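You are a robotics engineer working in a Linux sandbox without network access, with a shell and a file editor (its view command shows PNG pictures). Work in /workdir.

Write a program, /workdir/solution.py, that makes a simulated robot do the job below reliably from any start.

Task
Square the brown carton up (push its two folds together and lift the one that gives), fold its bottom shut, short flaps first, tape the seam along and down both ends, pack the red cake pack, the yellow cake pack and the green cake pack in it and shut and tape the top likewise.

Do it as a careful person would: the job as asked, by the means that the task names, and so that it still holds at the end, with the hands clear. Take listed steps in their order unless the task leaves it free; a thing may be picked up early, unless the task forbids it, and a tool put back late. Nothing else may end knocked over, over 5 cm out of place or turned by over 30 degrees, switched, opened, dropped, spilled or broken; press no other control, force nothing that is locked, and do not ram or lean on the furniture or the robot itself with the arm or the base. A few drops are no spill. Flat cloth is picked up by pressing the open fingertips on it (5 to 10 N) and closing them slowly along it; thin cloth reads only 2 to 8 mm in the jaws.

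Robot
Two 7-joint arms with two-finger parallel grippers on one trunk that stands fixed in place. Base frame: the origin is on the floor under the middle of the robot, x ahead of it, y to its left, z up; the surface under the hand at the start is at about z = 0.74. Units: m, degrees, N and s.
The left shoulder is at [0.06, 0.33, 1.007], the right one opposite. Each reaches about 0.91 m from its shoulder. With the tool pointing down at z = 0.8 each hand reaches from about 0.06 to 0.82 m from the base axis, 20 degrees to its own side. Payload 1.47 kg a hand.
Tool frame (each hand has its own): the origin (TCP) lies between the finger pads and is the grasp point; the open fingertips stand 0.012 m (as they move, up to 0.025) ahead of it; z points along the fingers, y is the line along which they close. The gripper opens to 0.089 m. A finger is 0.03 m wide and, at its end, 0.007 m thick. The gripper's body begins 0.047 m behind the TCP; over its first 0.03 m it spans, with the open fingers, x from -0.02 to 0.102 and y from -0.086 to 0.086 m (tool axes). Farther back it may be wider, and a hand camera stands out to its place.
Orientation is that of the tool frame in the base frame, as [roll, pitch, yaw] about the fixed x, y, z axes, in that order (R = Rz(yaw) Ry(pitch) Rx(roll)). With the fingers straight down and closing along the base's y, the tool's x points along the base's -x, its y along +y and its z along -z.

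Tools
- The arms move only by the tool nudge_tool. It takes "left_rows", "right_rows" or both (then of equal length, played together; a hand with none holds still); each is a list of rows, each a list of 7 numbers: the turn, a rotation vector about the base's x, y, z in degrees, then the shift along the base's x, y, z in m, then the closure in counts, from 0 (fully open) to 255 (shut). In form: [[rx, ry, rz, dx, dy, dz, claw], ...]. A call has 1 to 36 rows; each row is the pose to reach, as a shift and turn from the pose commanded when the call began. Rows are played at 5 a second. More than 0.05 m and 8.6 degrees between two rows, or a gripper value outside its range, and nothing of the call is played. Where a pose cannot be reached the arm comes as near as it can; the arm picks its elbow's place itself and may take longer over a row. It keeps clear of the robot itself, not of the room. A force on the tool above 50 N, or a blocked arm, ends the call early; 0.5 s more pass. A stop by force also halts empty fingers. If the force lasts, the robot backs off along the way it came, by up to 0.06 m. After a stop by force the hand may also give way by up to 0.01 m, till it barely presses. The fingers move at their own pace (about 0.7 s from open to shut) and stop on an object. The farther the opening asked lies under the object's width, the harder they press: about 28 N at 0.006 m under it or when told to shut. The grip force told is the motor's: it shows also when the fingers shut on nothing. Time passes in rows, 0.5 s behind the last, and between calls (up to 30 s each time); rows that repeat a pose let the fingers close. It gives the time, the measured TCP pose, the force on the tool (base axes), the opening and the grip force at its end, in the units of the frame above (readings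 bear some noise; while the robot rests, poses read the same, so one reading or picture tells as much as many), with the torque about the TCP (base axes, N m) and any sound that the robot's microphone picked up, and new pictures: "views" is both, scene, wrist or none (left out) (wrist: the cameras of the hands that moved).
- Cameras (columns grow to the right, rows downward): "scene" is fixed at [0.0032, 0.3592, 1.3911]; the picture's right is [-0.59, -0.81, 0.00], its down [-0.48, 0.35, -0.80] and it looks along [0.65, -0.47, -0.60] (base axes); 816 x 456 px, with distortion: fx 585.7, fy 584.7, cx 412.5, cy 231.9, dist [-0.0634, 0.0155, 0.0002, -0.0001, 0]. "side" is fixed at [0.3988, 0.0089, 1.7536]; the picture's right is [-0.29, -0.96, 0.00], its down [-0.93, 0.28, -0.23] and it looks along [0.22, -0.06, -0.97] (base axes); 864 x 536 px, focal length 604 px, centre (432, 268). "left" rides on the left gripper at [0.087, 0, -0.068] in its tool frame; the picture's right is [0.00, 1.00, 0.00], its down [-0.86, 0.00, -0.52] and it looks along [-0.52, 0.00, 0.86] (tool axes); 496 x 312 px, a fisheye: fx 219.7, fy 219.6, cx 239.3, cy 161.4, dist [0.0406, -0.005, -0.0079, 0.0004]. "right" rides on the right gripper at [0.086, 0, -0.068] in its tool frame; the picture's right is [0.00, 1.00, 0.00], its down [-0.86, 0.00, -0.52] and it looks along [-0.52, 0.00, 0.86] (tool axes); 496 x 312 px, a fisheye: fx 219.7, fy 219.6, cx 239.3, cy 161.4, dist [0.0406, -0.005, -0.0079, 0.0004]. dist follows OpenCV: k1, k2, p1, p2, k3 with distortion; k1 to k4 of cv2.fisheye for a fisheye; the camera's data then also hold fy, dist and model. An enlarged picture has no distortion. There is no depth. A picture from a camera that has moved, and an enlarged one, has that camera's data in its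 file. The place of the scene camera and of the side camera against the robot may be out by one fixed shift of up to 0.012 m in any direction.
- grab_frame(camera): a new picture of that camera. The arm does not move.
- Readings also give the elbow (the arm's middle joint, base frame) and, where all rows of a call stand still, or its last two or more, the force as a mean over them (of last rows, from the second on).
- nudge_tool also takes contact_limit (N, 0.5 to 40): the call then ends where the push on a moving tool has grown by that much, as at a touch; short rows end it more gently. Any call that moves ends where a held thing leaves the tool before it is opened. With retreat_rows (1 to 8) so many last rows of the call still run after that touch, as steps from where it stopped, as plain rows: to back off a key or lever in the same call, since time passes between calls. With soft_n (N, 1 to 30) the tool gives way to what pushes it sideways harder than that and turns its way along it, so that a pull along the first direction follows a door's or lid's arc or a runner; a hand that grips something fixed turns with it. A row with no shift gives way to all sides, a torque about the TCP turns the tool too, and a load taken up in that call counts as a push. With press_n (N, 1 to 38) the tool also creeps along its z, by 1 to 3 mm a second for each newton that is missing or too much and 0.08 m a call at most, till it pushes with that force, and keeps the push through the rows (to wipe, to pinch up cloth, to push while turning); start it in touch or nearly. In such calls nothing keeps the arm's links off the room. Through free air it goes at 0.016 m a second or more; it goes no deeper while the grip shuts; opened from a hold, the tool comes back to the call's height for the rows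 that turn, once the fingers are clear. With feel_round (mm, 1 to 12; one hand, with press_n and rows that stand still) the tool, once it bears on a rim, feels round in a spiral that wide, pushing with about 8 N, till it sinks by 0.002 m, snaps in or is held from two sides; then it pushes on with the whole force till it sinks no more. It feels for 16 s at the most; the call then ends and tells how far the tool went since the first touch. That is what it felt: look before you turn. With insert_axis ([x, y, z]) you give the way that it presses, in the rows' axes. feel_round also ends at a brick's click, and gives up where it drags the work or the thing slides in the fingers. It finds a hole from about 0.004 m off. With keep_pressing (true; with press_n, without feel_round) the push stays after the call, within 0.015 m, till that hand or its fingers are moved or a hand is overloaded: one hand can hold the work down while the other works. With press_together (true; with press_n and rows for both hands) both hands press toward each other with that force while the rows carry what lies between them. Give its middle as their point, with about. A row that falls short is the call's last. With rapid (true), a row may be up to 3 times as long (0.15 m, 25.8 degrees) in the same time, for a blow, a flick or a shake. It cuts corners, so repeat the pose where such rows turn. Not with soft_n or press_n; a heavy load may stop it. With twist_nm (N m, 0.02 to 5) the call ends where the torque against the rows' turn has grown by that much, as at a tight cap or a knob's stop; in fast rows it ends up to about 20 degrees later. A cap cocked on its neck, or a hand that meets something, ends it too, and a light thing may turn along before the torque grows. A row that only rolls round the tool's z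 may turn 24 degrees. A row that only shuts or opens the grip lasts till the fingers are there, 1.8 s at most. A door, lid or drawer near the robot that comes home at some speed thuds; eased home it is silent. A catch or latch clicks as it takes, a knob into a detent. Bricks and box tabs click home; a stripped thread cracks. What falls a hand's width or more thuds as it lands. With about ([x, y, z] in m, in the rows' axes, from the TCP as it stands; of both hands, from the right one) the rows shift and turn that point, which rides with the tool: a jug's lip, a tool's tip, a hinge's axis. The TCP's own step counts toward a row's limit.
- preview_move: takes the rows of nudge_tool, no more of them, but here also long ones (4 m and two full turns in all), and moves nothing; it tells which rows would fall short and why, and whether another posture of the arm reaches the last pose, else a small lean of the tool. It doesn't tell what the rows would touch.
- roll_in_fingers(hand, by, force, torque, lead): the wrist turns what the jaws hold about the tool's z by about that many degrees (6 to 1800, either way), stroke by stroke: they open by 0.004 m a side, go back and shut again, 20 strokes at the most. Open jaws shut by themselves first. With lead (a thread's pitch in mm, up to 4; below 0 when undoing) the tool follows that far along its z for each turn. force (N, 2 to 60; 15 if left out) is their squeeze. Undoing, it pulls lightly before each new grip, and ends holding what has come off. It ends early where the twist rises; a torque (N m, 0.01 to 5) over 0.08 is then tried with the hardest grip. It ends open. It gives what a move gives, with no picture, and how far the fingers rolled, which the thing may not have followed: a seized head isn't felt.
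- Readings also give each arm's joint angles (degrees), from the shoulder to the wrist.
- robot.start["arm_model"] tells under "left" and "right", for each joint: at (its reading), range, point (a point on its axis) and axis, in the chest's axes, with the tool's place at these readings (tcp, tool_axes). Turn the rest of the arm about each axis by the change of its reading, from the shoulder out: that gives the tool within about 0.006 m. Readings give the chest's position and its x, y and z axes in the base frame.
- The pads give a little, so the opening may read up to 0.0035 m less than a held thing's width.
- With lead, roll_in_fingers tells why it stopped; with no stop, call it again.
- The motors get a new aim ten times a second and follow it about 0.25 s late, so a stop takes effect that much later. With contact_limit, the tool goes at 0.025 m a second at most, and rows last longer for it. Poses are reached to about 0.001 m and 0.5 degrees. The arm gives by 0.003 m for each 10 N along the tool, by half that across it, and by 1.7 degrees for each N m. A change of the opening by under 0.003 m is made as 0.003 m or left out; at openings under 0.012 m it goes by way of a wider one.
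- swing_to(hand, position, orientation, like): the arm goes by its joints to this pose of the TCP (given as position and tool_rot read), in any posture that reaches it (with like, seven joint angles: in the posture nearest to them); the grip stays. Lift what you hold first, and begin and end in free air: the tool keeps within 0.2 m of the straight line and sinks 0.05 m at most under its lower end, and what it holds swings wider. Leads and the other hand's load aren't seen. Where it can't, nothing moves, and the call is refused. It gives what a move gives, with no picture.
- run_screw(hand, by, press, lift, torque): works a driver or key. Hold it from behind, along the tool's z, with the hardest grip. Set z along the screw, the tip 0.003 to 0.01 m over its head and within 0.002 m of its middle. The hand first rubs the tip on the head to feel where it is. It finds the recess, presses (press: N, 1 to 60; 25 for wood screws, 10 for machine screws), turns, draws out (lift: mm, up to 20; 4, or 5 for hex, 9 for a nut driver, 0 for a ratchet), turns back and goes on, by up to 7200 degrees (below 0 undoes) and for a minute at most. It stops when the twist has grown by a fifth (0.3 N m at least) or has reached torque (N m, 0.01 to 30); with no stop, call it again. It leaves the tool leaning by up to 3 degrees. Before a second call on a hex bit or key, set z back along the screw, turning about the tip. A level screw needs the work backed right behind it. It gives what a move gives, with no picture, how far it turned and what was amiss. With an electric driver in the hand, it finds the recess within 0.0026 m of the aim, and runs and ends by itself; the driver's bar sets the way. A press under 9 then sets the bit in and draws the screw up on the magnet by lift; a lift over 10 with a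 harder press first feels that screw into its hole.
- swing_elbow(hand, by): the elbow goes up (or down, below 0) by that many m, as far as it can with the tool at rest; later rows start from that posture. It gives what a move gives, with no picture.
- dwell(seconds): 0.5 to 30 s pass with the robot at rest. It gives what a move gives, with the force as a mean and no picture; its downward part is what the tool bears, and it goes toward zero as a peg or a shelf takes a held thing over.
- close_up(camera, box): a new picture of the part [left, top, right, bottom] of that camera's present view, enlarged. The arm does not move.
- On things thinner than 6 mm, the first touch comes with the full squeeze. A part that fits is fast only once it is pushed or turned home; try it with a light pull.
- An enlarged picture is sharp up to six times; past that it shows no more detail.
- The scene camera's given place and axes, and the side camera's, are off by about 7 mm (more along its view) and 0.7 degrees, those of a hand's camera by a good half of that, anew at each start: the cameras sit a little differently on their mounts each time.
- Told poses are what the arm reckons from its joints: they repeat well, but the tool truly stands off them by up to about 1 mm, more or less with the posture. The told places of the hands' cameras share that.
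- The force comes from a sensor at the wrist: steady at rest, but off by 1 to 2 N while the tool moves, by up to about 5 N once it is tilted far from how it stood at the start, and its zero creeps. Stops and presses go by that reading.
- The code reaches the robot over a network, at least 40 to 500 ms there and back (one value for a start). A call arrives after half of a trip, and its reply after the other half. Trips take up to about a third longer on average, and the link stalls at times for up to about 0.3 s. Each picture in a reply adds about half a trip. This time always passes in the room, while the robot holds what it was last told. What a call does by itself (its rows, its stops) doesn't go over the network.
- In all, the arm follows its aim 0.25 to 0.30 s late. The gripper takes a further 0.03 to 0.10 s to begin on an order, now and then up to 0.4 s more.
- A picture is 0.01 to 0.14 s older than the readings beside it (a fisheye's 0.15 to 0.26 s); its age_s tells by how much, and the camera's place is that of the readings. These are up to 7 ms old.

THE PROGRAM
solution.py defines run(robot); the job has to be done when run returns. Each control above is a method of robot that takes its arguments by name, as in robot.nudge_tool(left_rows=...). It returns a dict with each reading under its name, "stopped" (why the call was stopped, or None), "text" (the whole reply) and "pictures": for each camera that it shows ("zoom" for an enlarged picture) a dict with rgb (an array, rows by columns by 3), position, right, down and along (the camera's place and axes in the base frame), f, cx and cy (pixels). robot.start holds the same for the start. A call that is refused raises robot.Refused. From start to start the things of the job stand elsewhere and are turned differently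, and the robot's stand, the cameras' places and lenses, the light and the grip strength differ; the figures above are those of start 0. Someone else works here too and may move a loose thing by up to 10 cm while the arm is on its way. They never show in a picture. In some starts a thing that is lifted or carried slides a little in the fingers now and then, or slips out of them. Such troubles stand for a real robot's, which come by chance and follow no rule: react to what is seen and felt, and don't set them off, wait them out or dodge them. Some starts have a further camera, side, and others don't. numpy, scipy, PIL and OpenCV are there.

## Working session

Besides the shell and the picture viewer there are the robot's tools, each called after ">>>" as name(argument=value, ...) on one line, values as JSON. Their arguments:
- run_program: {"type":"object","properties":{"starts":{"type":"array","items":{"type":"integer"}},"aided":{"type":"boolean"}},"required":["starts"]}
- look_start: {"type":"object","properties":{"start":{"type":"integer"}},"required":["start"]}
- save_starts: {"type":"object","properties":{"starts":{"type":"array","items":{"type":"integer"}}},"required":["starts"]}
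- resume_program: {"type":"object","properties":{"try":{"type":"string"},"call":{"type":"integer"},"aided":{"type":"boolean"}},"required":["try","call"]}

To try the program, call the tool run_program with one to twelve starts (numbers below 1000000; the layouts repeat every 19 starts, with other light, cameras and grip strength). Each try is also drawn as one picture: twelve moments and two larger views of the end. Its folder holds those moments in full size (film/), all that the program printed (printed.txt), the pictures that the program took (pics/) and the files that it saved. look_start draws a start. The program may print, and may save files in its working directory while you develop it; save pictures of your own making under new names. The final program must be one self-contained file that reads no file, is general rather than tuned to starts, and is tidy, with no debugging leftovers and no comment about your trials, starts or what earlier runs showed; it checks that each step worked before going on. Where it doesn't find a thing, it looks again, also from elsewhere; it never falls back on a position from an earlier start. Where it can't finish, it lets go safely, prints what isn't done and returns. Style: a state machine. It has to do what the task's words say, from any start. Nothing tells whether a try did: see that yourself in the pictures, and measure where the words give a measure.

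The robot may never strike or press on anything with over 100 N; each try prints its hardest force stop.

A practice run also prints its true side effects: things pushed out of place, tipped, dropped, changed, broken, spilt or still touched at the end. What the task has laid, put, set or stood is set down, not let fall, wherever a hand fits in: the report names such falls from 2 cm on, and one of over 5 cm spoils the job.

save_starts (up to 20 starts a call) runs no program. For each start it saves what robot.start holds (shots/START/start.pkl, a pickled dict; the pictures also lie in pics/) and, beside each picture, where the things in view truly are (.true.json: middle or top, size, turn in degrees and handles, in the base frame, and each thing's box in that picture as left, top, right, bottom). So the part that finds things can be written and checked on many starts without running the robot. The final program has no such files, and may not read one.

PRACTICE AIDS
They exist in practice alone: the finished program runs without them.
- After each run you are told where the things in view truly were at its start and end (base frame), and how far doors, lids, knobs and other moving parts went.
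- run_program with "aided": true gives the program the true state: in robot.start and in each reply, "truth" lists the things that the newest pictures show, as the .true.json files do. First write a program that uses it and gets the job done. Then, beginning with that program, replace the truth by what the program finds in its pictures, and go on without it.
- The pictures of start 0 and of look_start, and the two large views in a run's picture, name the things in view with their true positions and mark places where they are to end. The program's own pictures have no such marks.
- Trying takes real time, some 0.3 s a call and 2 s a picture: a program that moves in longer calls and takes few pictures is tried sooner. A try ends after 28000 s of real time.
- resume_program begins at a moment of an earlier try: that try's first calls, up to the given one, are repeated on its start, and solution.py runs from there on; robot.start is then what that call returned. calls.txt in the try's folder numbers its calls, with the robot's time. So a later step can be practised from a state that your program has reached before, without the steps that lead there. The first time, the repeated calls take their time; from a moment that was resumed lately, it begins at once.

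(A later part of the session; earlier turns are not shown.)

```bash
cd /workdir && cat dev/g12.py && grep -n "class Carton" -A150 dev/f_eyes.py | head -260
```

```text
exec(open('/workdir/dev/vw.py').read())
k=int(sys.argv[1])
for run in [os.path.basename(d) for d in sorted(glob.glob('/workdir/runs/060_*')+glob.glob('/workdir/runs/057_*'))][k::2]:
    out=[]
    for x in shots(run):
        if x['state'] not in ('check_tape','take_gun') or len(x['n'])<2: continue
        J,V=opened(x);c=J['carton'];oth=[b for t in (*J['packs'],J['gun'],J['leaflet']) for b in t.bulk()]
        f=[locate(Carton(True,c.other_end_shut,*c.numbers[:4],fl,(2,g)),V,oth,J['table'],.15) for fl,g in (((90,)*4,2),((87,87,52,52),(2,2,5,5)))]
        out.append('%s %.2f/%.2f %.1f/%.1f%s'%(x['state'][0],f[0].quality,f[1].quality,f[0].merit(),f[1].merit(),'' if (f[0].merit()>f[1].merit())==(x['state'][0]=='c') and (x['state'][0]!='c' or f[0].is_shut()) else ' !!'+str(f[0].numbers[6:].round())+str(f[1].numbers[6:].round())))
    print(run[-2:],' | '.join(out),flush=True)
532:class Carton(Thing):
533-    """The carton, lying or standing. Its own x runs along its length, its own y toward its far or upper end.
534-
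535-    Its numbers: x and y of its middle when square, yaw, the angle between its walls, and how far the left, right, near
536-    and far flaps of that end are folded in. The flaps of the other end are open or shut."""
537-    name, tolerance, period = 'carton', 0.01, 360
538-
539-    def __init__(self, standing, other_end_shut, x, y, yaw, squareness=90, flaps=(0, 0, 0, 0), give=(3, 3)):
540-        self.standing, self.other_end_shut = standing, other_end_shut
541-        self.spread = np.array([0.05, 0.05, 20, give[0], *np.broadcast_to(give[1], 4)])
542-        super().__init__(x, y, yaw, squareness, *flaps)
543-
544-    def pose(self):
545-        height = LONG_HINGE + (BOARD / 2 if self.other_end_shut else FLAP) if self.standing else WIDTH / 2 + BOARD
546-        return turn(Z, self.numbers[2]) @ turn(X, 90 * self.standing), np.array([*self.numbers[:2], TABLE + height])
547-
548-    def parts(self):
549-        return [('carton', b) for b in self.boards(self.numbers[4:])]
550-
551-    def middle(self):
552-        return self.boxes()[:4, :, 3].mean(0)
553-
554-    def is_shut(self):
555-        return self.numbers[6:].min() > 78
556-
557-    def shapes(self):
558-        if self.standing:
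559-            stages = (0, 0, 0), (0, -24, -24), (65, -10, -10), (87, 50, -10), (87, 50, 50), (90, 90, 90)
560-            return [Carton(True, self.other_end_shut, *self.numbers[:4], (short, short, near, far), (2, 15))
561-                    for short, near, far in stages]
562-        angles = () if self.is_shut() else (2, 20, 40, 60, 80, 100)
563-        return [Carton(False, False, *self.numbers[:3], angle, give=(12, 2)) for angle in angles]
564-
565-    def level_axes(self):
566-        """Along it from left to right, and across it from near to far."""
567-        return heading(self.numbers[2]), heading(self.numbers[2] + 90)
568-
569-    def folded(self, short, near=None, far=None):
570-        """Its boxes with the flaps at these angles; the long ones stay as they are unless given."""
571-        long = [self.numbers[6 + k] if angle is None else angle for k, angle in enumerate((near, far))]
572-        return placed(self.boards([short, short, *long]), *self.pose())
573-
574-    def hinge(self, flap):
575-        """The middle of a flap's hinge, and the way inward from it."""
576-        b = self.folded(0, 0, 0)[8 + flap]
577-        return b[:, 3] - FLAP / 2 * b[:, 1], b[:, 2]
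578-
579-    def boards(self, flaps):
580-        """Four walls, four flaps of the other end, and four flaps at these angles."""
581-        side = np.array([cos(self.numbers[3]), 0, sin(self.numbers[3])])
582-        middle, walls, shut, folded = (side - Z) * WIDTH / 2, [], [], []
583-        sides = (-X * LENGTH, -side), (X * LENGTH, side), (side * WIDTH, -X), (-side * WIDTH, X)
584-        for (at, along), angle in zip(sides, flaps):
585-            short = abs(at[0]) == LENGTH
586-            width, hinge = (WIDTH, SHORT_HINGE) if short else (LENGTH, LONG_HINGE)
587-            axes = np.column_stack([along, Y, np.cross(along, Y)])
588-            centre = middle + at / 2 - axes[:, 2] * BOARD / 2
589-            walls.append(box(centre, axes, [width + BOARD, 2 * hinge + BOARD, BOARD]))
590-            for end, fold, found in ((-1, 90 * self.other_end_shut, shut), (1, angle, folded)):
591-                tilted = axes @ turn(X, end * fold)
592-                found.append(box(centre + end * (hinge * Y + FLAP / 2 * tilted[:, 1]), tilted,
593-                                 [width - 0.006 * short, FLAP, BOARD]))
594-        return walls + shut + folded
595-
596-    def pattern(self):
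597-        u, v, shear = LENGTH / 2, LONG_HINGE + FLAP, WIDTH * cos(self.numbers[3])
598-        if self.standing:
599-            return [('card', h, (-u, u, -WIDTH / 2, WIDTH / 2), 1) for h in (0, self.pose()[1][2] - TABLE + LONG_HINGE)]
600-        near = -LONG_HINGE if self.other_end_shut else -v
601-        return [('card', 0.003, (-u, u, near, v), 1),
602-                ('card', 0.006 + WIDTH * sin(self.numbers[3]), (shear - u, shear + u, near, v), 1),
603-                ('card', 0.003, (-u - 0.03, u + max(shear, 0) + 0.03, near - 0.03, v + 0.03), -0.5)]
```

```bash
cd /workdir && sed -n 1,330p dev/f_job.py
```

```text
# ---------------------------------------------------------------------------------------------- the job

def flap_pose(carton, flap, angle, R, claw, face=1, aside=0.0, radius=0.062):
    """The pose with the fingertips on a flap's outer (1) or inner face (-1), when it is folded in by that angle."""
    hinge, inward = carton.hinge(flap)
    up, normal = Z * cos(angle) + inward * sin(angle), face * (Z * sin(angle) - inward * cos(angle))
    return tips_on(hinge + aside * carton.level_axes()[0] + radius * up + normal * BOARD / 2, normal, R, claw)


def footprints(places, length, width):
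    """Points all over a rectangle (from and to, along its own x and y), for each place x, y, yaw of it."""
    u, v = (a.ravel() for a in np.meshgrid(np.linspace(*length, 7), np.linspace(*width, 5)))
    x, y, yaw = np.asarray(places, float).T[..., None]
    return np.stack([x + u * cos(yaw) - v * sin(yaw), y + u * sin(yaw) + v * cos(yaw), TABLE + 0.01 + 0 * (x + u)], -1)


class Seam:
    """The way of the gun's roller: up the right wall of a shut carton, along its top and down its left wall.

    A station on it is how far ahead of the top's middle the roller is, how high over it, and the gun's rake."""
    WALL, TAIL, FORCE = LENGTH / 2 + BOARD + Gun.ROLLER_RADIUS, 0.052, 6.5

    def __init__(self, carton, gun, first_rake):
        self.gun, self.ahead = gun, -carton.level_axes()[0]
        self.top = carton.middle() + (LONG_HINGE + BOARD / 2) * Z
        self.up = [(-self.WALL, z, first_rake) for z in (-self.TAIL, -0.005)]
        self.over = [(s, Gun.ROLLER_RADIUS, np.interp(s, [-0.104, 0.104], [first_rake, 43]))
                     for s in (-0.104, -0.07, -0.035, 0.01, 0.06, 0.104)]
        self.down = [(self.WALL, z, 43) for z in (-0.009, -self.TAIL)]

    def point(self, s, z):
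        return self.top + s * self.ahead + z * Z

    def pose(self, station, ahead=0.0, up=0.0):
        """The pose of the hand that has the roller at a station, or that far off it."""
        s, z, rake = station
        axes = np.column_stack([-self.ahead * cos(rake) - Z * sin(rake), Z * cos(rake) - self.ahead * sin(rake),
                                np.cross(Z, self.ahead)])
        return self.gun.hand_for(axes, self.point(s + ahead, z + up) - axes @ Gun.ROLLER)

    def give(self, station, inward):
        """How far the roller yields to one newton, most of it by twisting the wrist."""
        lever = np.cross(self.point(*station[:2]) - self.pose(station).p, inward)
        return 0.0003 + 0.03 * lever @ lever

    def route(self):
        return [self.pose(self.up[0], -0.05, 0.01), self.pose(self.up[0], -0.02),
                *map(self.pose, self.up + self.over + self.down),
                self.pose(self.down[1], 0.02, 0.04), self.pose(self.down[1], 0.025, 0.1)]


class Job:
    """The state machine. Each state does one step, checks it, and names the next state."""
    TRIES, VISITS = 4, 25
    DIP = 62  # how steeply the gun hangs from its handle's end
    SLAB = box([0.5, 0, TABLE / 2], EYE, [1.6, 2.4, TABLE])
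    NOWHERE = (-3, 0, -90)

    def __init__(self, robot):
        self.hands = Hands(robot)
        self.cameras = {h: Camera() for h in HANDS}
        self.carton = Carton(False, False, *self.NOWHERE, 2, give=(0, 0))
        self.packs = [Pack(colour, *self.NOWHERE) for colour in PACKS]
        self.gun, self.leaflet, self.table = Gun(*self.NOWHERE), Leaflet(*self.NOWHERE), None
        self.held = None  # what a hand carries
        self.slipped = None  # what has left the jaws and has yet to be seen to
        self.home = None  # the pose from which the last thing was taken
        self.former = []  # the carton as it was before a turn that may have failed
        self.packed = {}  # for each colour in the carton, how far to the right of the middle that pack lies
        self.ends_taped, self.count = 0, collections.Counter()

    def run(self, state='survey'):
        visits, troubles = collections.Counter(), collections.Counter()
        while state != 'done':
            visits[state] += 1
            if visits[state] > self.VISITS or max(troubles.values(), default=0) >= self.TRIES:
                return self.give_up()
            try:
                state = getattr(self, state)()
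            except Exception as trouble:  # a failed check, a refused call, or a reckoning that broke down
                print(f'{state}: {trouble}')
                troubles[state, self.ends_taped, len(self.packed)] += 1
                self.hands.effort = 1 + max(troubles.values()) // 2
                state = 'survey' if state == 'survey' else 'recover'
        print('The carton is packed, and taped at both ends.')

    # ------------------------------------------------------------------------------------------ after a trouble

    def withdraw(self):
        """Lift both hands clear. Jaws that have closed on what they are not to carry let go of it first."""
        hands, ways = self.hands, {}
        clear = corners(self.carton.bulk())[:, 2].max() + 0.05
        if self.held and not self.gripping():
            self.slipped, self.held.tool = self.held.thing, hands.pose(self.held.hand)
            self.unload(*self.held.pose())
        for hand in HANDS:
            if hands.squeezes(hand) and not len(hands.load[hand]):
                hands.grip(hand, claw_for(hands.width(hand) + 0.02))
            balls, aim = hands.balls(hand), hands.aim[hand]
            rise = clear - (balls[:, 2] - balls[:, 3]).min()
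            if rise > 0:
                ways[hand] = [shifted(aim, z * Z - 0.015 * aim.R[:, 2]) for z in (0, rise)]
        if ways:
            with contextlib.suppress(Trouble):
                hands.move(0.06, **ways)

    def recover(self):
        """Draw back, and put down what is held."""
        self.withdraw()
        if self.held:
            self.put_back()
        return 'find_gun' if self.slipped is self.gun else 'find_pack' if self.slipped else 'take_stock'

    def find_pack(self):
        self.look(self.carton, tilts=(0, 8))
        self.look(self.slipped, any_shape=True)
        self.note_pack(self.slipped)
        self.slipped = None
        return 'take_stock'

    def find_gun(self):
        """Look from several sides how the gun lies after a fall, and whether it is back in its place."""
        gun, views = self.gun, []
        inward = unit((self.hands.arms['right'].shoulder - gun.middle()) * [1, 1, 0])
        sides = ((50, 80), (110, 130), (165, 195), (-70, -100), (0, 25))
        for (farthest, away), bearings in itertools.product(((0.6, 0.42), (0.45, 0.5)), sides):
            target = gun.middle() + inward * shortfall(farthest, self.reach('right', gun.middle()))
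            with contextlib.suppress(NoWay):
                self.watch(away, (0, 15, 30), right=(target, bearings))
                views += self.views('right')
                if len(views) >= 3 and (sighting := gun.fallen(views, self.others(gun))):
                    break
        else:
            raise Trouble('the tape gun is not to be seen')
        gun.become(sighting)
        self.notice(views, gun)
        (axes, origin), (home_axes, home) = gun.pose(), self.home
        if np.linalg.norm(origin - home) > 0.022 or Rotation.from_matrix(axes.T @ home_axes).magnitude() > 0.25:
            on_rim = abs(axes[2, 2]) < 0.35 and (origin + axes @ Gun.ROLL)[2] < TABLE + 0.07
            return 'topple_gun' if on_rim and self.count['topples'] < 3 else 'fetch_gun'
        gun.become(Gun(*gun.numbers[:3]))
        self.slipped = None
        return 'take_stock'

    def topple_gun(self):
        """Tip over a gun that stands on its roll with a rising stroke: onto its side plate, if there is room there."""
        hands, gun, (axes, origin) = self.hands, self.gun, self.gun.pose()
        hub, out = origin + axes @ Gun.ROLL, -unit(axes[:, 2] * [1, 1, 0])
        landing = hub + 0.1 * out - 0.02 * Z
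        if min(inside(landing, self.table), distance(landing, self.others(gun))) < 0.035:
            out = -out

        def push(facing, tilt):
            R = frame(lean(heading(facing), tilt), heading(facing))
            stroke = (-0.065, 0.1), (-0.065, 0), (-0.045, 0.005), (0.005, 0.043), (0.035, 0.05), (0.035, 0.1)
            return [Pose(hub + s * out + z * Z - R[:, 2] * fingertip(255), R, 255) for s, z in stroke]

        self.count['topples'] += 1
        way = hands.plan('right', itertools.product(range(0, 360, 30), (0, -15, 15, -30, 30)), push, self.room(gun),
                         [gun.bulk()] * 6)
        self.approach(right=way)
        hands.move(0.05, touch=8, right=way.poses[1:])
        return 'find_gun'

    def fetch_gun(self):
        """Bring the fallen gun back to its place: level if it can be had so, else hanging from its handle's end.

        If it cannot be had either way, it is first slid round."""
        hands, gun, (axes, origin) = self.hands, self.gun, self.gun.pose()
        if axes[2, 2] > cos(30) and self.gun_grasps():
            self.pick_up(self.firm_grip(), self.gun_grasps()[0], 255)
            self.put_back()
            return 'find_gun'
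        roll = 90 * np.rint(bearing([axes[2, 2], -axes[2, 1]]) / 90)
        slope = -np.degrees(np.arcsin(axes[2, 0]))
        dips = np.linspace(slope, max(slope, self.DIP), 5)

        def grip(pitch, side):
            return Held(gun, 'right', Gun.HANDLE - 0.038 * X, pitch + slope, side, roll, True)

        def take(*how):
            arc = grip(*how).arc(axes, origin, dips, 50)
            return [shifted(arc[0], 0.1 * Z), shifted(arc[0], 0.05 * Z), *arc, shifted(arc[-1], 0.08 * Z)]

        options = list(itertools.product((-25, -10, 5, 15, 30, 40), (-1, 1)))
        takes = hands.plans('right', options, take, self.room(gun), seeds=40)
        lays = hands.plans('right', options, lambda *how: self.way_down(grip(*how).pivoted(dips[-1] - slope), self.DIP),
                           self.room(gun), seeds=40)
        pairs = [(one, other) for one in takes for other in lays if one.option == other.option]
        if not pairs:
            hub = (origin + axes @ Gun.ROLL) * [1, 1, 0] + (TABLE + 0.056) * Z
            home = footprints([(*self.home[1][:2], bearing(self.home[0][:, 0]))], *gun.outline)
            slid = self.slide(gun, lambda body: np.linalg.norm(body - home, axis=-1).mean(1), hub,
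                              (-70, -35, 0, 35, 70), 9, 130)
            require(slid, 'the tape gun can neither be taken nor slid', NoWay)
            return 'find_gun'
        way = max(pairs, key=lambda pair: pair[0].score + pair[1].score)[0]
        self.pick_up(grip(*way.option), way, 255)
        self.held = self.held.pivoted(dips[-1] - slope)
        self.feel()
        self.put_back()
        return 'find_gun'

    def take_stock(self):
        """See what shape the carton is in, and go on from there."""
        self.look(self.carton, any_shape=True)
        carton, self.former = self.carton, []
        angle, short, long = carton.numbers[3], carton.numbers[4:6].min(), carton.numbers[6:].min()
        if not carton.standing:
            if angle < 10:
                self.carton = Carton(False, False, *carton.numbers[:3], 2, give=(0, 0))
                return 'make_room'
            return 'turn_over' if carton.is_shut() else 'square' if angle < 60 else 'true_up'
        unpacked = carton.other_end_shut and len(self.packed) < len(self.packs)
        if carton.is_shut() and not unpacked:
            return 'check_tape'
        if self.astray():
            return 'straighten'
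        return 'spread_flaps' if unpacked else 'fold_short' if short < 45 else 'fold_long' if long < 25 else 'take_gun'

    def straighten(self):
        """Set the standing carton back on its spot."""
        carton = self.carton
        self.carry(Carton(True, carton.other_end_shut, *self.work_spot(), carton.numbers[3], carton.numbers[4:]), 0)
        return 'take_stock'

    def give_up(self):
        """Let go safely, and tell what is not done."""
        for step in (self.withdraw, self.put_back, self.withdraw):
            try:
                if self.held or step == self.withdraw:
                    step()
            except Exception as trouble:
                print(f'letting go: {trouble}')
        steps = {'squaring the carton up': self.carton.numbers[3] > 80,
                 'shutting and taping its bottom': self.ends_taped,
                 **{f'packing the {pack.name}': pack.colour in self.packed for pack in self.packs},
                 'shutting and taping its top': self.ends_taped == 2,
                 'putting down what is held': not self.held, 'seeing to what has slipped': not self.slipped}
        print('Not done:', ', '.join(step for step, done in steps.items() if not done))

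    # ------------------------------------------------------------------------------------------ looking

    def loose(self):
        return [thing for thing in (self.carton, *self.packs, self.gun) if not (self.held and self.held.thing is thing)]

    def others(self, *but):
        """The boxes of all that stands on the table."""
        return [b for thing in (*self.loose(), self.leaflet) if thing not in but for b in thing.bulk()]

    def room(self, *but):
        """The boxes for the arms to keep clear of."""
        return [self.SLAB, *self.others(*but, *self.contents())]

    def park(self, hand):
        """Move an arm out of the other's way."""
        def aside(x, y, facing):
            return [Pose(np.array([x, y if hand == 'left' else -y, TABLE + 0.28]), frame(-Z, heading(facing)), 0)]

        way = self.hands.plan(hand, itertools.product((0.35, 0.45), (0.36, 0.45), range(0, 360, 45)), aside,
                              self.room(), beside=[self.hands.balls(OTHER[hand])])
        self.hands.travel(hand, way, self.room())

    def approach(self, **ways):
        """Bring the hands to where their ways begin, one after the other. An arm that is in the way steps aside."""
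        def gap(hand):
            swept = ways[hand].balls[:1] if OTHER[hand] in ways else ways[hand].balls
            return ball_gap(np.vstack(swept), self.hands.balls(OTHER[hand])).min()

        order = sorted(ways, key=gap, reverse=True)
        if gap(order[0]) < 0.02:
            self.park(OTHER[order[0]])
        for hand in order:
            self.hands.travel(hand, ways[hand], self.room())

    def watch(self, away=0.38, tilts=(10, 20), **sights):
        """Bring hands' cameras to look at points, each from one of some bearings, counted round its own side."""
        def plans(hand, target, bearings):
            def make(round_by, tilt):
                out = heading(round_by if hand == 'left' else -round_by)
                R = frame(lean(out, tilt), out)
                return [Pose(target - R @ [0.087 - away * sin(19), 0, away * cos(19) - 0.068], R, 0)]

            ways = self.hands.plans(hand, itertools.product(bearings, tilts), make, self.room())
            require(ways, f'the {hand} hand cannot get to look there', NoWay)
            return ways

        ways = {hand: plans(hand, *sight) for hand, sight in sights.items()}
        best = {hand: ways[hand][0] for hand in ways}
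        self.approach(**(self.hands.pair(ways['left'], ways['right']) if len(ways) == 2 else best))

    def views(self, *hands):
        self.hands.wait(0.5)
        balls = np.vstack([self.hands.balls(h) for h in HANDS])
        return [View(self.hands.call('grab_frame', camera=h)['pictures'][h], self.cameras[h], balls) for h in hands]

    def sight(self, views, thing, reach=0.15, shapes=()):
        """The thing as these views show it best, in its own shape or one of the others."""
        fits = [locate(shape, views, self.others(thing), self.table, reach) for shape in (thing, *shapes)]
        return max(fits, key=Thing.merit)

    def doubt(self, views, thing, sighting, margin):
        """Take a sighting back to the thing's known place, unless it fits better than there by this margin."""
        nearby = copy.copy(thing)
        nearby.spread = np.array([0.002, 0.002, 1, *thing.spread[3:]])
        adjust([nearby], views, self.others(thing), (6, 3, 3))
        if sighting.quality < nearby.quality + margin:
            sighting.numbers, sighting.quality, sighting.seen = nearby.numbers, nearby.quality, nearby.seen
        return sighting

    def notice(self, views, but):
        """Note if things other than that one are plainly somewhere else."""
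        for thing in self.loose():
            if thing not in (but, self.slipped, *self.contents()):
                sighting = self.sight(views, thing)
                if sighting.found() and sighting.quality > 0.7 and sighting.apart_from(thing):
                    if self.doubt(views, thing, sighting, 0.25).apart_from(thing):
                        thing.become(sighting)

    def look(self, thing, hands=HANDS, bearings=(90, 120, 150), tilts=(10, 20), any_shape=False):
        """Find where a thing is now, if need be from other sides."""
        for round_by, away, reach in ((bearings, 0.38, 0.15), ((40, 60, 175), 0.44, 9.0), ((100, 135), 0.52, 9.0)):
            try:
                self.watch(away, tilts, **{hand: (thing.middle(), round_by) for hand in hands})
            except NoWay:
                continue
            views = self.views(*hands)
            self.notice(views, thing)
```

```bash
cd /workdir && sed -n 690,930p dev/f_job.py
```

```text
        def both(speed, part):
            hands.move(speed, **{h: ways[h].poses[part] for h in HANDS})

        def squeeze(along):
            return hands.push('left', along, zeros['left']) + hands.push('right', -along, zeros['right'])

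        both(0.1, slice(1, 2))
        zeros = {h: hands.force(h) for h in HANDS}
        both(0.03, slice(2, 3))
        require(squeeze(along) > 5, 'the carton is not felt between the hands')
        self.carton, self.former = after, [carton]
        both(0.09, slice(3, -3))
        require(squeeze(after.level_axes()[0]) > 5, 'the carton has left the hands')
        self.former = []
        both(0.02, slice(-3, -2))
        both(0.03, slice(-2, -1))
        both(0.1, slice(-1, None))

    def turn_over(self):
        """A quarter turn: first to stand bottom up, then to lie on its side again, and at last to stand upright."""
        carton, (x, y, yaw) = self.carton, self.work_spot()
        if carton.standing:
            self.carry(Carton(False, False, x, y, yaw - 15, carton.numbers[3], (90,) * 4, give=(2, 2)), 90)
            self.look(self.carton)
            return 'turn_over'
        self.carry(Carton(True, carton.is_shut(), x, y, yaw, 180 - carton.numbers[3]), 90)
        return 'spread_flaps' if carton.is_shut() else 'fold_short'

    # ------------------------------------------------------------------------------------------ flaps

    def expect(self, flaps, give):
        """Note the angles at which the flaps should be now, and by how much they may be off."""
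        self.carton = Carton(True, self.carton.other_end_shut, *self.carton.numbers[:4], flaps, (2, give))

    def fold_short(self):
        """Push both short flaps in at once, well past level, so that they stay low."""
        hands, carton = self.hands, self.carton
        self.look(carton)
        along, across = carton.level_axes()
        headroom = carton.hinge(LEFT)[0][2] - max([TABLE, *(corners(p.boxes())[:, 2].max() for p in self.contents())])
        first = min(carton.numbers[4:6].min(), 0) - 18
        deepest = 90 + np.degrees(np.arcsin(min((headroom - 0.008) / FLAP, sin(34))))
        angles = (first, 0, 30, 60, 90, deepest)

        def path(hand, angles, early, late, nearer, facing):
            flap, out = (LEFT, -along) if hand == 'left' else (RIGHT, along)
            return [flap_pose(carton, flap, a, frame(lean(out, np.interp(a, [60, 130], [early, late]), -across, nearer),
                                                     turn(Z, facing) @ out), 225) for a in angles]

        options = list(itertools.product((20, 35), (10, 20, 30), (0, 15, 30), (0, -40, 40, -80, 80)))
        ways = hands.pair(*(hands.plans(hand, options, functools.partial(path, hand, angles), self.room(carton),
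                                        [carton.folded(a + 8) for a in angles]) for hand in HANDS))
        paths = {h: path(h, np.linspace(first, deepest, 15), *ways[h].option) for h in HANDS}
        self.approach(**ways)
        self.confirm(carton, *HANDS)
        zeros = {h: hands.force(h) for h in HANDS}
        hands.move(0.08, **paths)
        hands.wait(6)
        felt = [np.linalg.norm(hands.force(h) - zeros[h]) for h in HANDS]
        hands.move(0.1, **{h: [*paths[h][-2:5:-1], shifted(paths[h][6], 0.07 * Z)] for h in HANDS})
        self.expect((65, 65, *carton.numbers[6:]), (8, 8, 4, 4))
        require(min(felt) > 1.2, 'a short flap was not felt')
        return 'fold_long'

    def fold_long(self):
        """The right hand holds the short flaps down while the left folds the near flap; then it folds the far one."""
        hands, carton = self.hands, self.carton
        self.look(carton)
        (along, across), room = carton.level_axes(), self.room(carton)
        hinges = (carton.hinge(LEFT)[0] + carton.hinge(RIGHT)[0]) / 2

        def crosswise(z, toward):
            return frame(z, np.cross(along, z) * np.sign(np.cross(along, z) @ toward))

        def hold(right, far, side, offset):
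            R = crosswise(lean(along, right, across, far), side * across)
            p = hinges + offset * across + Z * (0.004 - 0.05 * sin(right)) - R[:, 2] * fingertip(0)
            return [Pose(p - back * R[:, 2], R, 0) for back in (0.11, 0.05, -0.008)]

        swung = [carton.folded(115, a)[8 + NEAR] for a in (30, 60, 90)]
        holders = hands.plans('right', itertools.product((0, 8), (-8, 0, 8, 16), (-1, 1), (0.025, 0.035, 0.045)),
                              hold, room, [carton.folded(115)] * 2 + [[*carton.folded(115), *swung]])
        begin = carton.numbers[4 + NEAR]
        by_edge = not carton.other_end_shut
        angles = np.linspace(begin if by_edge else begin - 15, 90, 11)

        def fold_near(nearer, left, aside):
            R, (hinge, inward) = crosswise(lean(-across, nearer, -along, left), -across), carton.hinge(NEAR)
            poses = [flap_pose(carton, NEAR, a, R, 255, aside=aside) for a in angles]
            if by_edge:
                for k, a in enumerate(angles):
                    radius = FLAP - np.interp(a, [25, 45], [0.004, 0.002])
                    on_edge = hinge + aside * along + (Z * cos(a) + inward * sin(a)) * radius - R[:, 2] * fingertip(255)
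                    poses[k] = shifted(poses[k], np.interp(a, [40, 65], [1, 0]) * (on_edge - poses[k].p))
            return [shifted(poses[0], 0.03 * Z if by_edge else -0.03 * across), *poses]

        folders = hands.plans('left', itertools.product((20, 30, 40), (0, 10, 20, 30, 40), (0, -0.02)), fold_near, room,
                              [carton.folded(100, max(a, begin) + 3) for a in (begin, *angles)])
        folder, holder = hands.pair(folders, holders).values()
        far_angles = np.linspace(carton.numbers[4 + FAR] - 15, 90, 9)

        def fold_far(farther, right, facing):
            R = frame(lean(across, farther, along, right), turn(Z, facing) @ across)
            poses = [flap_pose(carton, FAR, a, R, 225, aside=folder.option[2]) for a in far_angles]
            return [shifted(poses[0], np.interp(far_angles[0], [-45, -15], [0.027, 0.008]) * across), *poses]

        options = itertools.product((-10, 0, 10, 20), (0, 15, 30, 45), (0, -45, -90, -135, 45))
        closer = hands.plan('right', options, fold_far, room,
                            [carton.folded(90, 90, max(a, far_angles[0] + 15) + 5) for a in (-90, *far_angles)],
                            [folder.balls[-1]] * 10)
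        self.approach(left=folder, right=holder)
        self.confirm(carton, *HANDS)
        zeros = {h: hands.force(h) for h in HANDS}
        hands.move(0.08, right=holder.poses[1:])
        require(hands.push('right', -Z, zeros['right']) > 1.2, 'the short flaps are not felt under the right hand')
        hands.move(0.05, left=folder.poses[1:])
        hands.move(0.1, right=holder.poses[1::-1])
        hands.press('left', -Z, 9, zeros['left'])
        hands.travel('right', closer, [*room, *carton.folded(90, 90)])
        zeros['right'] = hands.force('right')
        hands.move(0.06, right=closer.poses[1:])
        hands.press('right', -Z, 7, zeros['right'])
        hands.wait(10)
        off = (0.04, 0.015), (0.08, 0.05), (0.12, 0.06)
        hands.move(0.1, **{h: [shifted(hands.aim[h], z * Z + c * s * across) for z, c in off]
                           for h, s in zip(HANDS, (-1, 1))})
        self.expect((87, 87, 50, 50), (2, 2, 15, 15))
        return 'take_gun'

    # ------------------------------------------------------------------------------------------ taping

    def firm_grip(self):
        """The grip that has the gun's handle in the jaws and the palm behind it."""
        return Held(self.gun, 'right', [-0.075, -0.0175, 0.03], 48)

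    def gun_grasps(self):
        poses = [self.firm_grip().hand_for(*self.gun.pose(), 60, z) for z in (0.1, 0.055, 0, 0.02, 0.045)]
        return self.hands.plans('right', [()], lambda: poses, self.room(self.gun), seeds=80)

    def taping_ways(self, held):
        """The seam, the gun's way along it, and the left hand's ways to hold the flaps: first astride, then beside it.

        The more the gun is raked at the first wall, the better it presses."""
        hands, carton = self.hands, self.carton
        across, room, shut = carton.level_axes()[1], self.room(carton, self.gun), carton.folded(90, 90, 90)

        def pin(s, toward, tilt, facing):
            out = turn(Z, toward) @ seam.ahead
            R = frame(lean(out, tilt), turn(Z, facing) @ out)
            return [tips_on(seam.point(s, z) + (0.05 + z / 3) * across, Z, R, 225) for z in (0.04, 0.004, 0)]

        def straddle(s, tilt, side):
            R = frame(lean(seam.ahead, tilt), side * seam.ahead)
            return [tips_on(seam.point(s, z), Z, R, claw) for z, claw in ((0.1, 0), (0.05, 20), (0.02, 95), (0, 95))]

        rakes = (112,), (100,), (88,)
        ways = hands.plans('right', rakes, lambda rake: Seam(carton, held, rake).route(), room, seeds=80)
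        for way in sorted(ways, key=lambda way: -way.score - 0.03 * way.option[0])[:4]:
            seam = Seam(carton, held, *way.option)
            with contextlib.suppress(NoWay):
                second = hands.plan('left', itertools.product((-0.03, 0, 0.03, 0.06, 0.08), (-25, -40, -55, -70, -90),
                                                              (25, 38, 50, 60), (0, 180)),
                                    pin, room, [shut] * 3, [np.vstack(way.balls[6:])] * 3)
                first = hands.plan('left', itertools.product((0.06, 0.075), (25, 35, 45), (-1, 1)), straddle, room,
                                   [carton.folded(90, a, a) for a in (50, 50, 75, 90)], [np.vstack(way.balls[:7])] * 4,
                                   second.postures[0])
                return seam, way, first, second
        raise NoWay('the arms have no clear way along the seam')

    def take_gun(self):
        """Take the gun in a posture from which it can be carried low to the carton."""
        hands, held = self.hands, self.firm_grip()
        self.look(self.carton)
        require(self.carton.numbers[6:].min() > 25, 'a long flap stands up again')
        self.look(self.gun, ['right'], (60, 90, 120, 150))
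        ways = self.gun_grasps()
        with hands.laden('right', held.balls()):
            way = hands.handiest('right', ways, self.taping_ways(held)[1].postures[0], self.room(self.gun), -1)
        self.pick_up(held, way, 255)
        return 'tape'

    def lay(self, seam, stations, inward, zero):
        """Roll the tape on from the first of these stations to the last, and once more if it is not heard to unroll."""
        hands, widest = self.hands, seam.gun.squeezed + 0.0006
        for again in (True, False):
            hands.heard = ''
            hands.press('right', inward, seam.FORCE, zero, seam.give(stations[0], inward), widest)
            for last, station in zip(stations, stations[1:]):
                give = seam.give(station, inward)
                depth = (hands.aim['right'].p - seam.pose(last).p) @ inward
                depth += seam.FORCE * (give - seam.give(last, inward))
                hands.move(0.035, right=[shifted(seam.pose(station), depth * inward)])
                hands.press('right', inward, seam.FORCE, zero, give, widest)
            if 'rip' in hands.heard or not again:
                return
            hands.move(0.05, right=[shifted(seam.pose(station), -0.004 * inward) for station in stations[::-1]])
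            self.feel()

    def tape(self):
        """One strip: up the right wall, along the seam and down the left wall, while the left hand holds the flaps."""
        hands, carton = self.hands, self.carton
        self.feel()
        seam, way, first, second = self.taping_ways(self.held)
        ahead = seam.ahead
        self.approach(left=first, right=way)
        self.confirm(carton, 'left')
        self.feel()
        zero = hands.force('left')
        hands.move(0.06, left=first.poses[1:])
        hands.press('left', -Z, 20, zero)

        hands.move(0.08, right=[*seam.route()[:2], seam.pose(seam.up[0], -0.004)])
        self.lay(seam, seam.up, ahead, hands.force('right'))
        hands.move(0.04, right=[seam.pose(seam.up[1], -0.002), seam.pose(seam.up[1], 0, 0.017),
                                seam.pose(seam.over[0], -0.007, 0.004), seam.pose(seam.over[0], 0, 0.004)])
        zero = hands.force('right')
        self.lay(seam, seam.over[:3], -Z, zero)
        hands.shift('left', 0.05 * Z + 0.02 * ahead, 0.06)
        hands.travel('left', second, [*self.room(carton), *carton.folded(90, 90, 90)])
        hands.move(0.06, left=second.poses[1:2])
        hands.press('left', -Z, 20, hands.force('left'))
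        self.lay(seam, seam.over[2:], -Z, zero)
        hands.move(0.04, right=[seam.pose(seam.over[-1], 0.012, 0.002), seam.pose(seam.down[0], 0.003, 0.016),
                                seam.pose(seam.down[0], 0.004)])
        self.count['strips', carton.other_end_shut] += 1
        self.lay(seam, seam.down, -ahead, hands.force('right'))
        hands.heard = ''
        hands.move(0.05, right=[seam.pose(seam.down[1], 0.005), *seam.route()[-2:]])
        for extra in (0.13, 0.16):
            if 'snap' not in hands.heard:
                hands.move(0.05, right=[seam.pose(seam.down[1], 0.025, extra)])
        hands.move(0.08, left=second.poses[:1])
        self.expect((90,) * 4, (1, 1, 8, 8))
        return 'return_gun'

    def return_gun(self):
        self.park('left')
        self.put_back()
        return 'check_tape'

    def tape_shown(self, views):
```

```bash
cd /workdir && sed -n 330,400p dev/f_job.py; grep -n "def merit" -B3 -A14 dev/f_eyes.py; grep -n "def found" -A8 dev/f_eyes.py;  grep -n "def become" -A8 dev/f_eyes.py; grep -n "^def locate" -A32 dev/f_eyes.py
```

```text
            self.notice(views, thing)
            shapes = thing.shapes() + self.former * (thing is self.carton) if any_shape else ()
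            sighting = self.sight(views, thing, reach, shapes)
            if sighting.found():
                thing.become(sighting)
                return views
        raise Trouble(f'the {thing.name} is not to be seen')

    def confirm(self, thing, *hands):
        """Make sure that a thing is still where it was when the hands set out."""
        views = self.views(*hands)
        sighting = self.doubt(views, thing, self.sight(views, thing), 0.1)
        if sighting.found() and sighting.apart_from(thing):
            thing.become(sighting)
            raise Trouble(f'the {thing.name} has moved')
        require(sighting.seen < 25 or sighting.quality > 0.35, f'the {thing.name} is not where it was')

    def survey(self):
        """Look over the table from all sides, find the things, and learn how the cameras sit on the hands."""
        views, further = self.views(*HANDS), 0.08 * self.count['surveys']
        self.count['surveys'] += 1
        for bearings, left, right in (((80, 100), 0.12, -0.3), ((10, 30), 0.05, -0.35), ((-80, -100), 0.2, -0.5)):
            x = 0.55 + further * (bearings[0] != 10)
            self.watch(0.45, (0, 8), left=(np.array([x, left, TABLE]), bearings),
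                       right=(np.array([x, right, TABLE]), bearings))
            views += self.views(*HANDS)
        self.table = self.hands.table = Plan(views).table()
        for thing in (*self.loose(), self.leaflet):
            thing.become(self.sight(views, thing, 9.0))
        adjust(self.loose(), views, self.leaflet.bulk(), (8, 5, 3, 3), list(self.cameras.values()))
        adjust([self.leaflet], views, self.others(self.leaflet))
        require(all(thing.found() for thing in self.loose()), 'not all things are found')
        return 'make_room'

    # ------------------------------------------------------------------------------------------ holding

    def gripping(self):
        hands, held = self.hands, self.held
        return hands.squeezes(held.hand) and abs(hands.width(held.hand) - held.width) < 0.005

    def unload(self, axes, origin):
        """Note that the held thing has left the hand in this pose."""
        self.held.thing.numbers = np.array([*origin[:2], bearing(axes[:, 0]), *0 * self.held.thing.numbers[3:]])
        self.hands.load[self.held.hand], self.held = (), None

    def pick_up(self, held, way, claw):
        """Go down round a thing along the first three poses of a way, close the jaws, and lift it along the rest."""
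        hands, hand, thing = self.hands, held.hand, held.thing
        self.approach(**{hand: way})
        self.confirm(thing, hand)
        hands.move(0.08, **{hand: way.poses[1:2]})
        require(not hands.move(0.03, touch=6, **{hand: way.poses[2:3]}),
                f'the fingers do not go down round the {thing.name}')
        hands.grip(hand, claw)
        require(abs(hands.width(hand) - held.width) < 0.005, f'the {thing.name} is not between the jaws')
        self.held, hands.load[hand] = held, held.balls()
        if thing is not self.slipped:
            self.home = thing.pose()
        hands.move(0.06, **{hand: [pose._replace(claw=claw) for pose in way.poses[3:]]})
        require(self.gripping(), f'the {thing.name} has left the jaws')

    def feel(self):
        """See how the held thing sits in the jaws."""
        hands, held = self.hands, self.held
        require(self.gripping(), f'the {held.thing.name} has left the jaws')
        with hands.laden(held.hand, ()):
            views = self.views(held.hand)
        held.tool, held.squeezed = hands.pose(held.hand), hands.width(held.hand)
        held.become(held.as_shown(*views))
        hands.load[held.hand] = held.balls()

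206-    def found(self):
207-        return self.quality > self.least_quality and self.seen >= self.least_seen
208-
209:    def merit(self):
210-        return self.quality ** 2 * self.seen ** 0.5
211-
212-    def looks_right(self, views):
213-        """Whether the outline that was found is this thing's and not another's."""
214-        return True
215-
216-    def shapes(self):
217-        """Other shapes that it may have taken."""
218-        return []
219-
220-    def apart_from(self, other):
221-        x, y, yaw = self.numbers[:3] - other.numbers[:3]
222-        return np.hypot(x, y) > self.tolerance or abs(yaw) > 6
223-
206:    def found(self):
207-        return self.quality > self.least_quality and self.seen >= self.least_seen
208-
209-    def merit(self):
210-        return self.quality ** 2 * self.seen ** 0.5
211-
212-    def looks_right(self, views):
213-        """Whether the outline that was found is this thing's and not another's."""
214-        return True
224:    def become(self, other):
225-        vars(self).update(vars(other))
226-
227-    def mark_points(self, boxes, which):
228-        """Places along the boxes' edges, and the directions of those edges."""
229-        marks = self.marks[which]
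230-        b = boxes[marks[:, 0].astype(int)]
231-        return (b[:, :, 3] + np.einsum('nij,nj->ni', b[:, :, :3], marks[:, 2:] * b[:, :, 4]),
232-                b[np.arange(len(b)), :, marks[:, 1].astype(int)])
294:def locate(thing, views, others, table, reach):
295-    """A copy of the thing, fitted where it was or wherever else within reach of there it fits better."""
296-    was, fits = thing.numbers, []
297-    for x, y, yaw in [was[:3], *Plan(views).candidates(thing, table, reach)]:
298-        fit = copy.copy(thing)
299-        fit.numbers = guess = np.array([x, y, was[2] + wrap(yaw - was[2], thing.period), *was[3:]])
300-        adjust([fit], views, others)
301-        stayed = all(abs(drift) < most for drift, most in zip(fit.numbers - guess, (0.1, 0.1, 35, 30)))
302-        fit.quality *= stayed and fit.looks_right(views)
303-        fits.append(fit)
304-    return max(fits, key=Thing.merit)
305-
306-
307-class Pack(Thing):
308-    """A cake pack, lying on a face or on a long side, on the table or on the carton's floor."""
309-
310-    def __init__(self, colour, x, y, yaw, size=PACK):
311-        self.colour, self.name, self.size, self.floor = colour, colour + ' pack', size, 0.0
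312-        self.outline = np.outer(size[:2], (-0.5, 0.5))
313-        super().__init__(x, y, yaw)
314-
315-    def parts(self):
316-        return [('pack', box([0, 0, self.size[2] / 2], EYE, self.size))]
317-
318-    def pose(self):
319-        return turn(Z, self.numbers[2]), np.array([*self.numbers[:2], TABLE + self.floor])
320-
321-    def shapes(self):
322-        return [Pack(self.colour, *self.numbers, self.size[[0, 2, 1]])]
323-
324-    def balls(self):
325-        return np.array([(s, 0, self.size[2] / 2, 0.034) for s in (-0.042, 0, 0.042)])
326-
```

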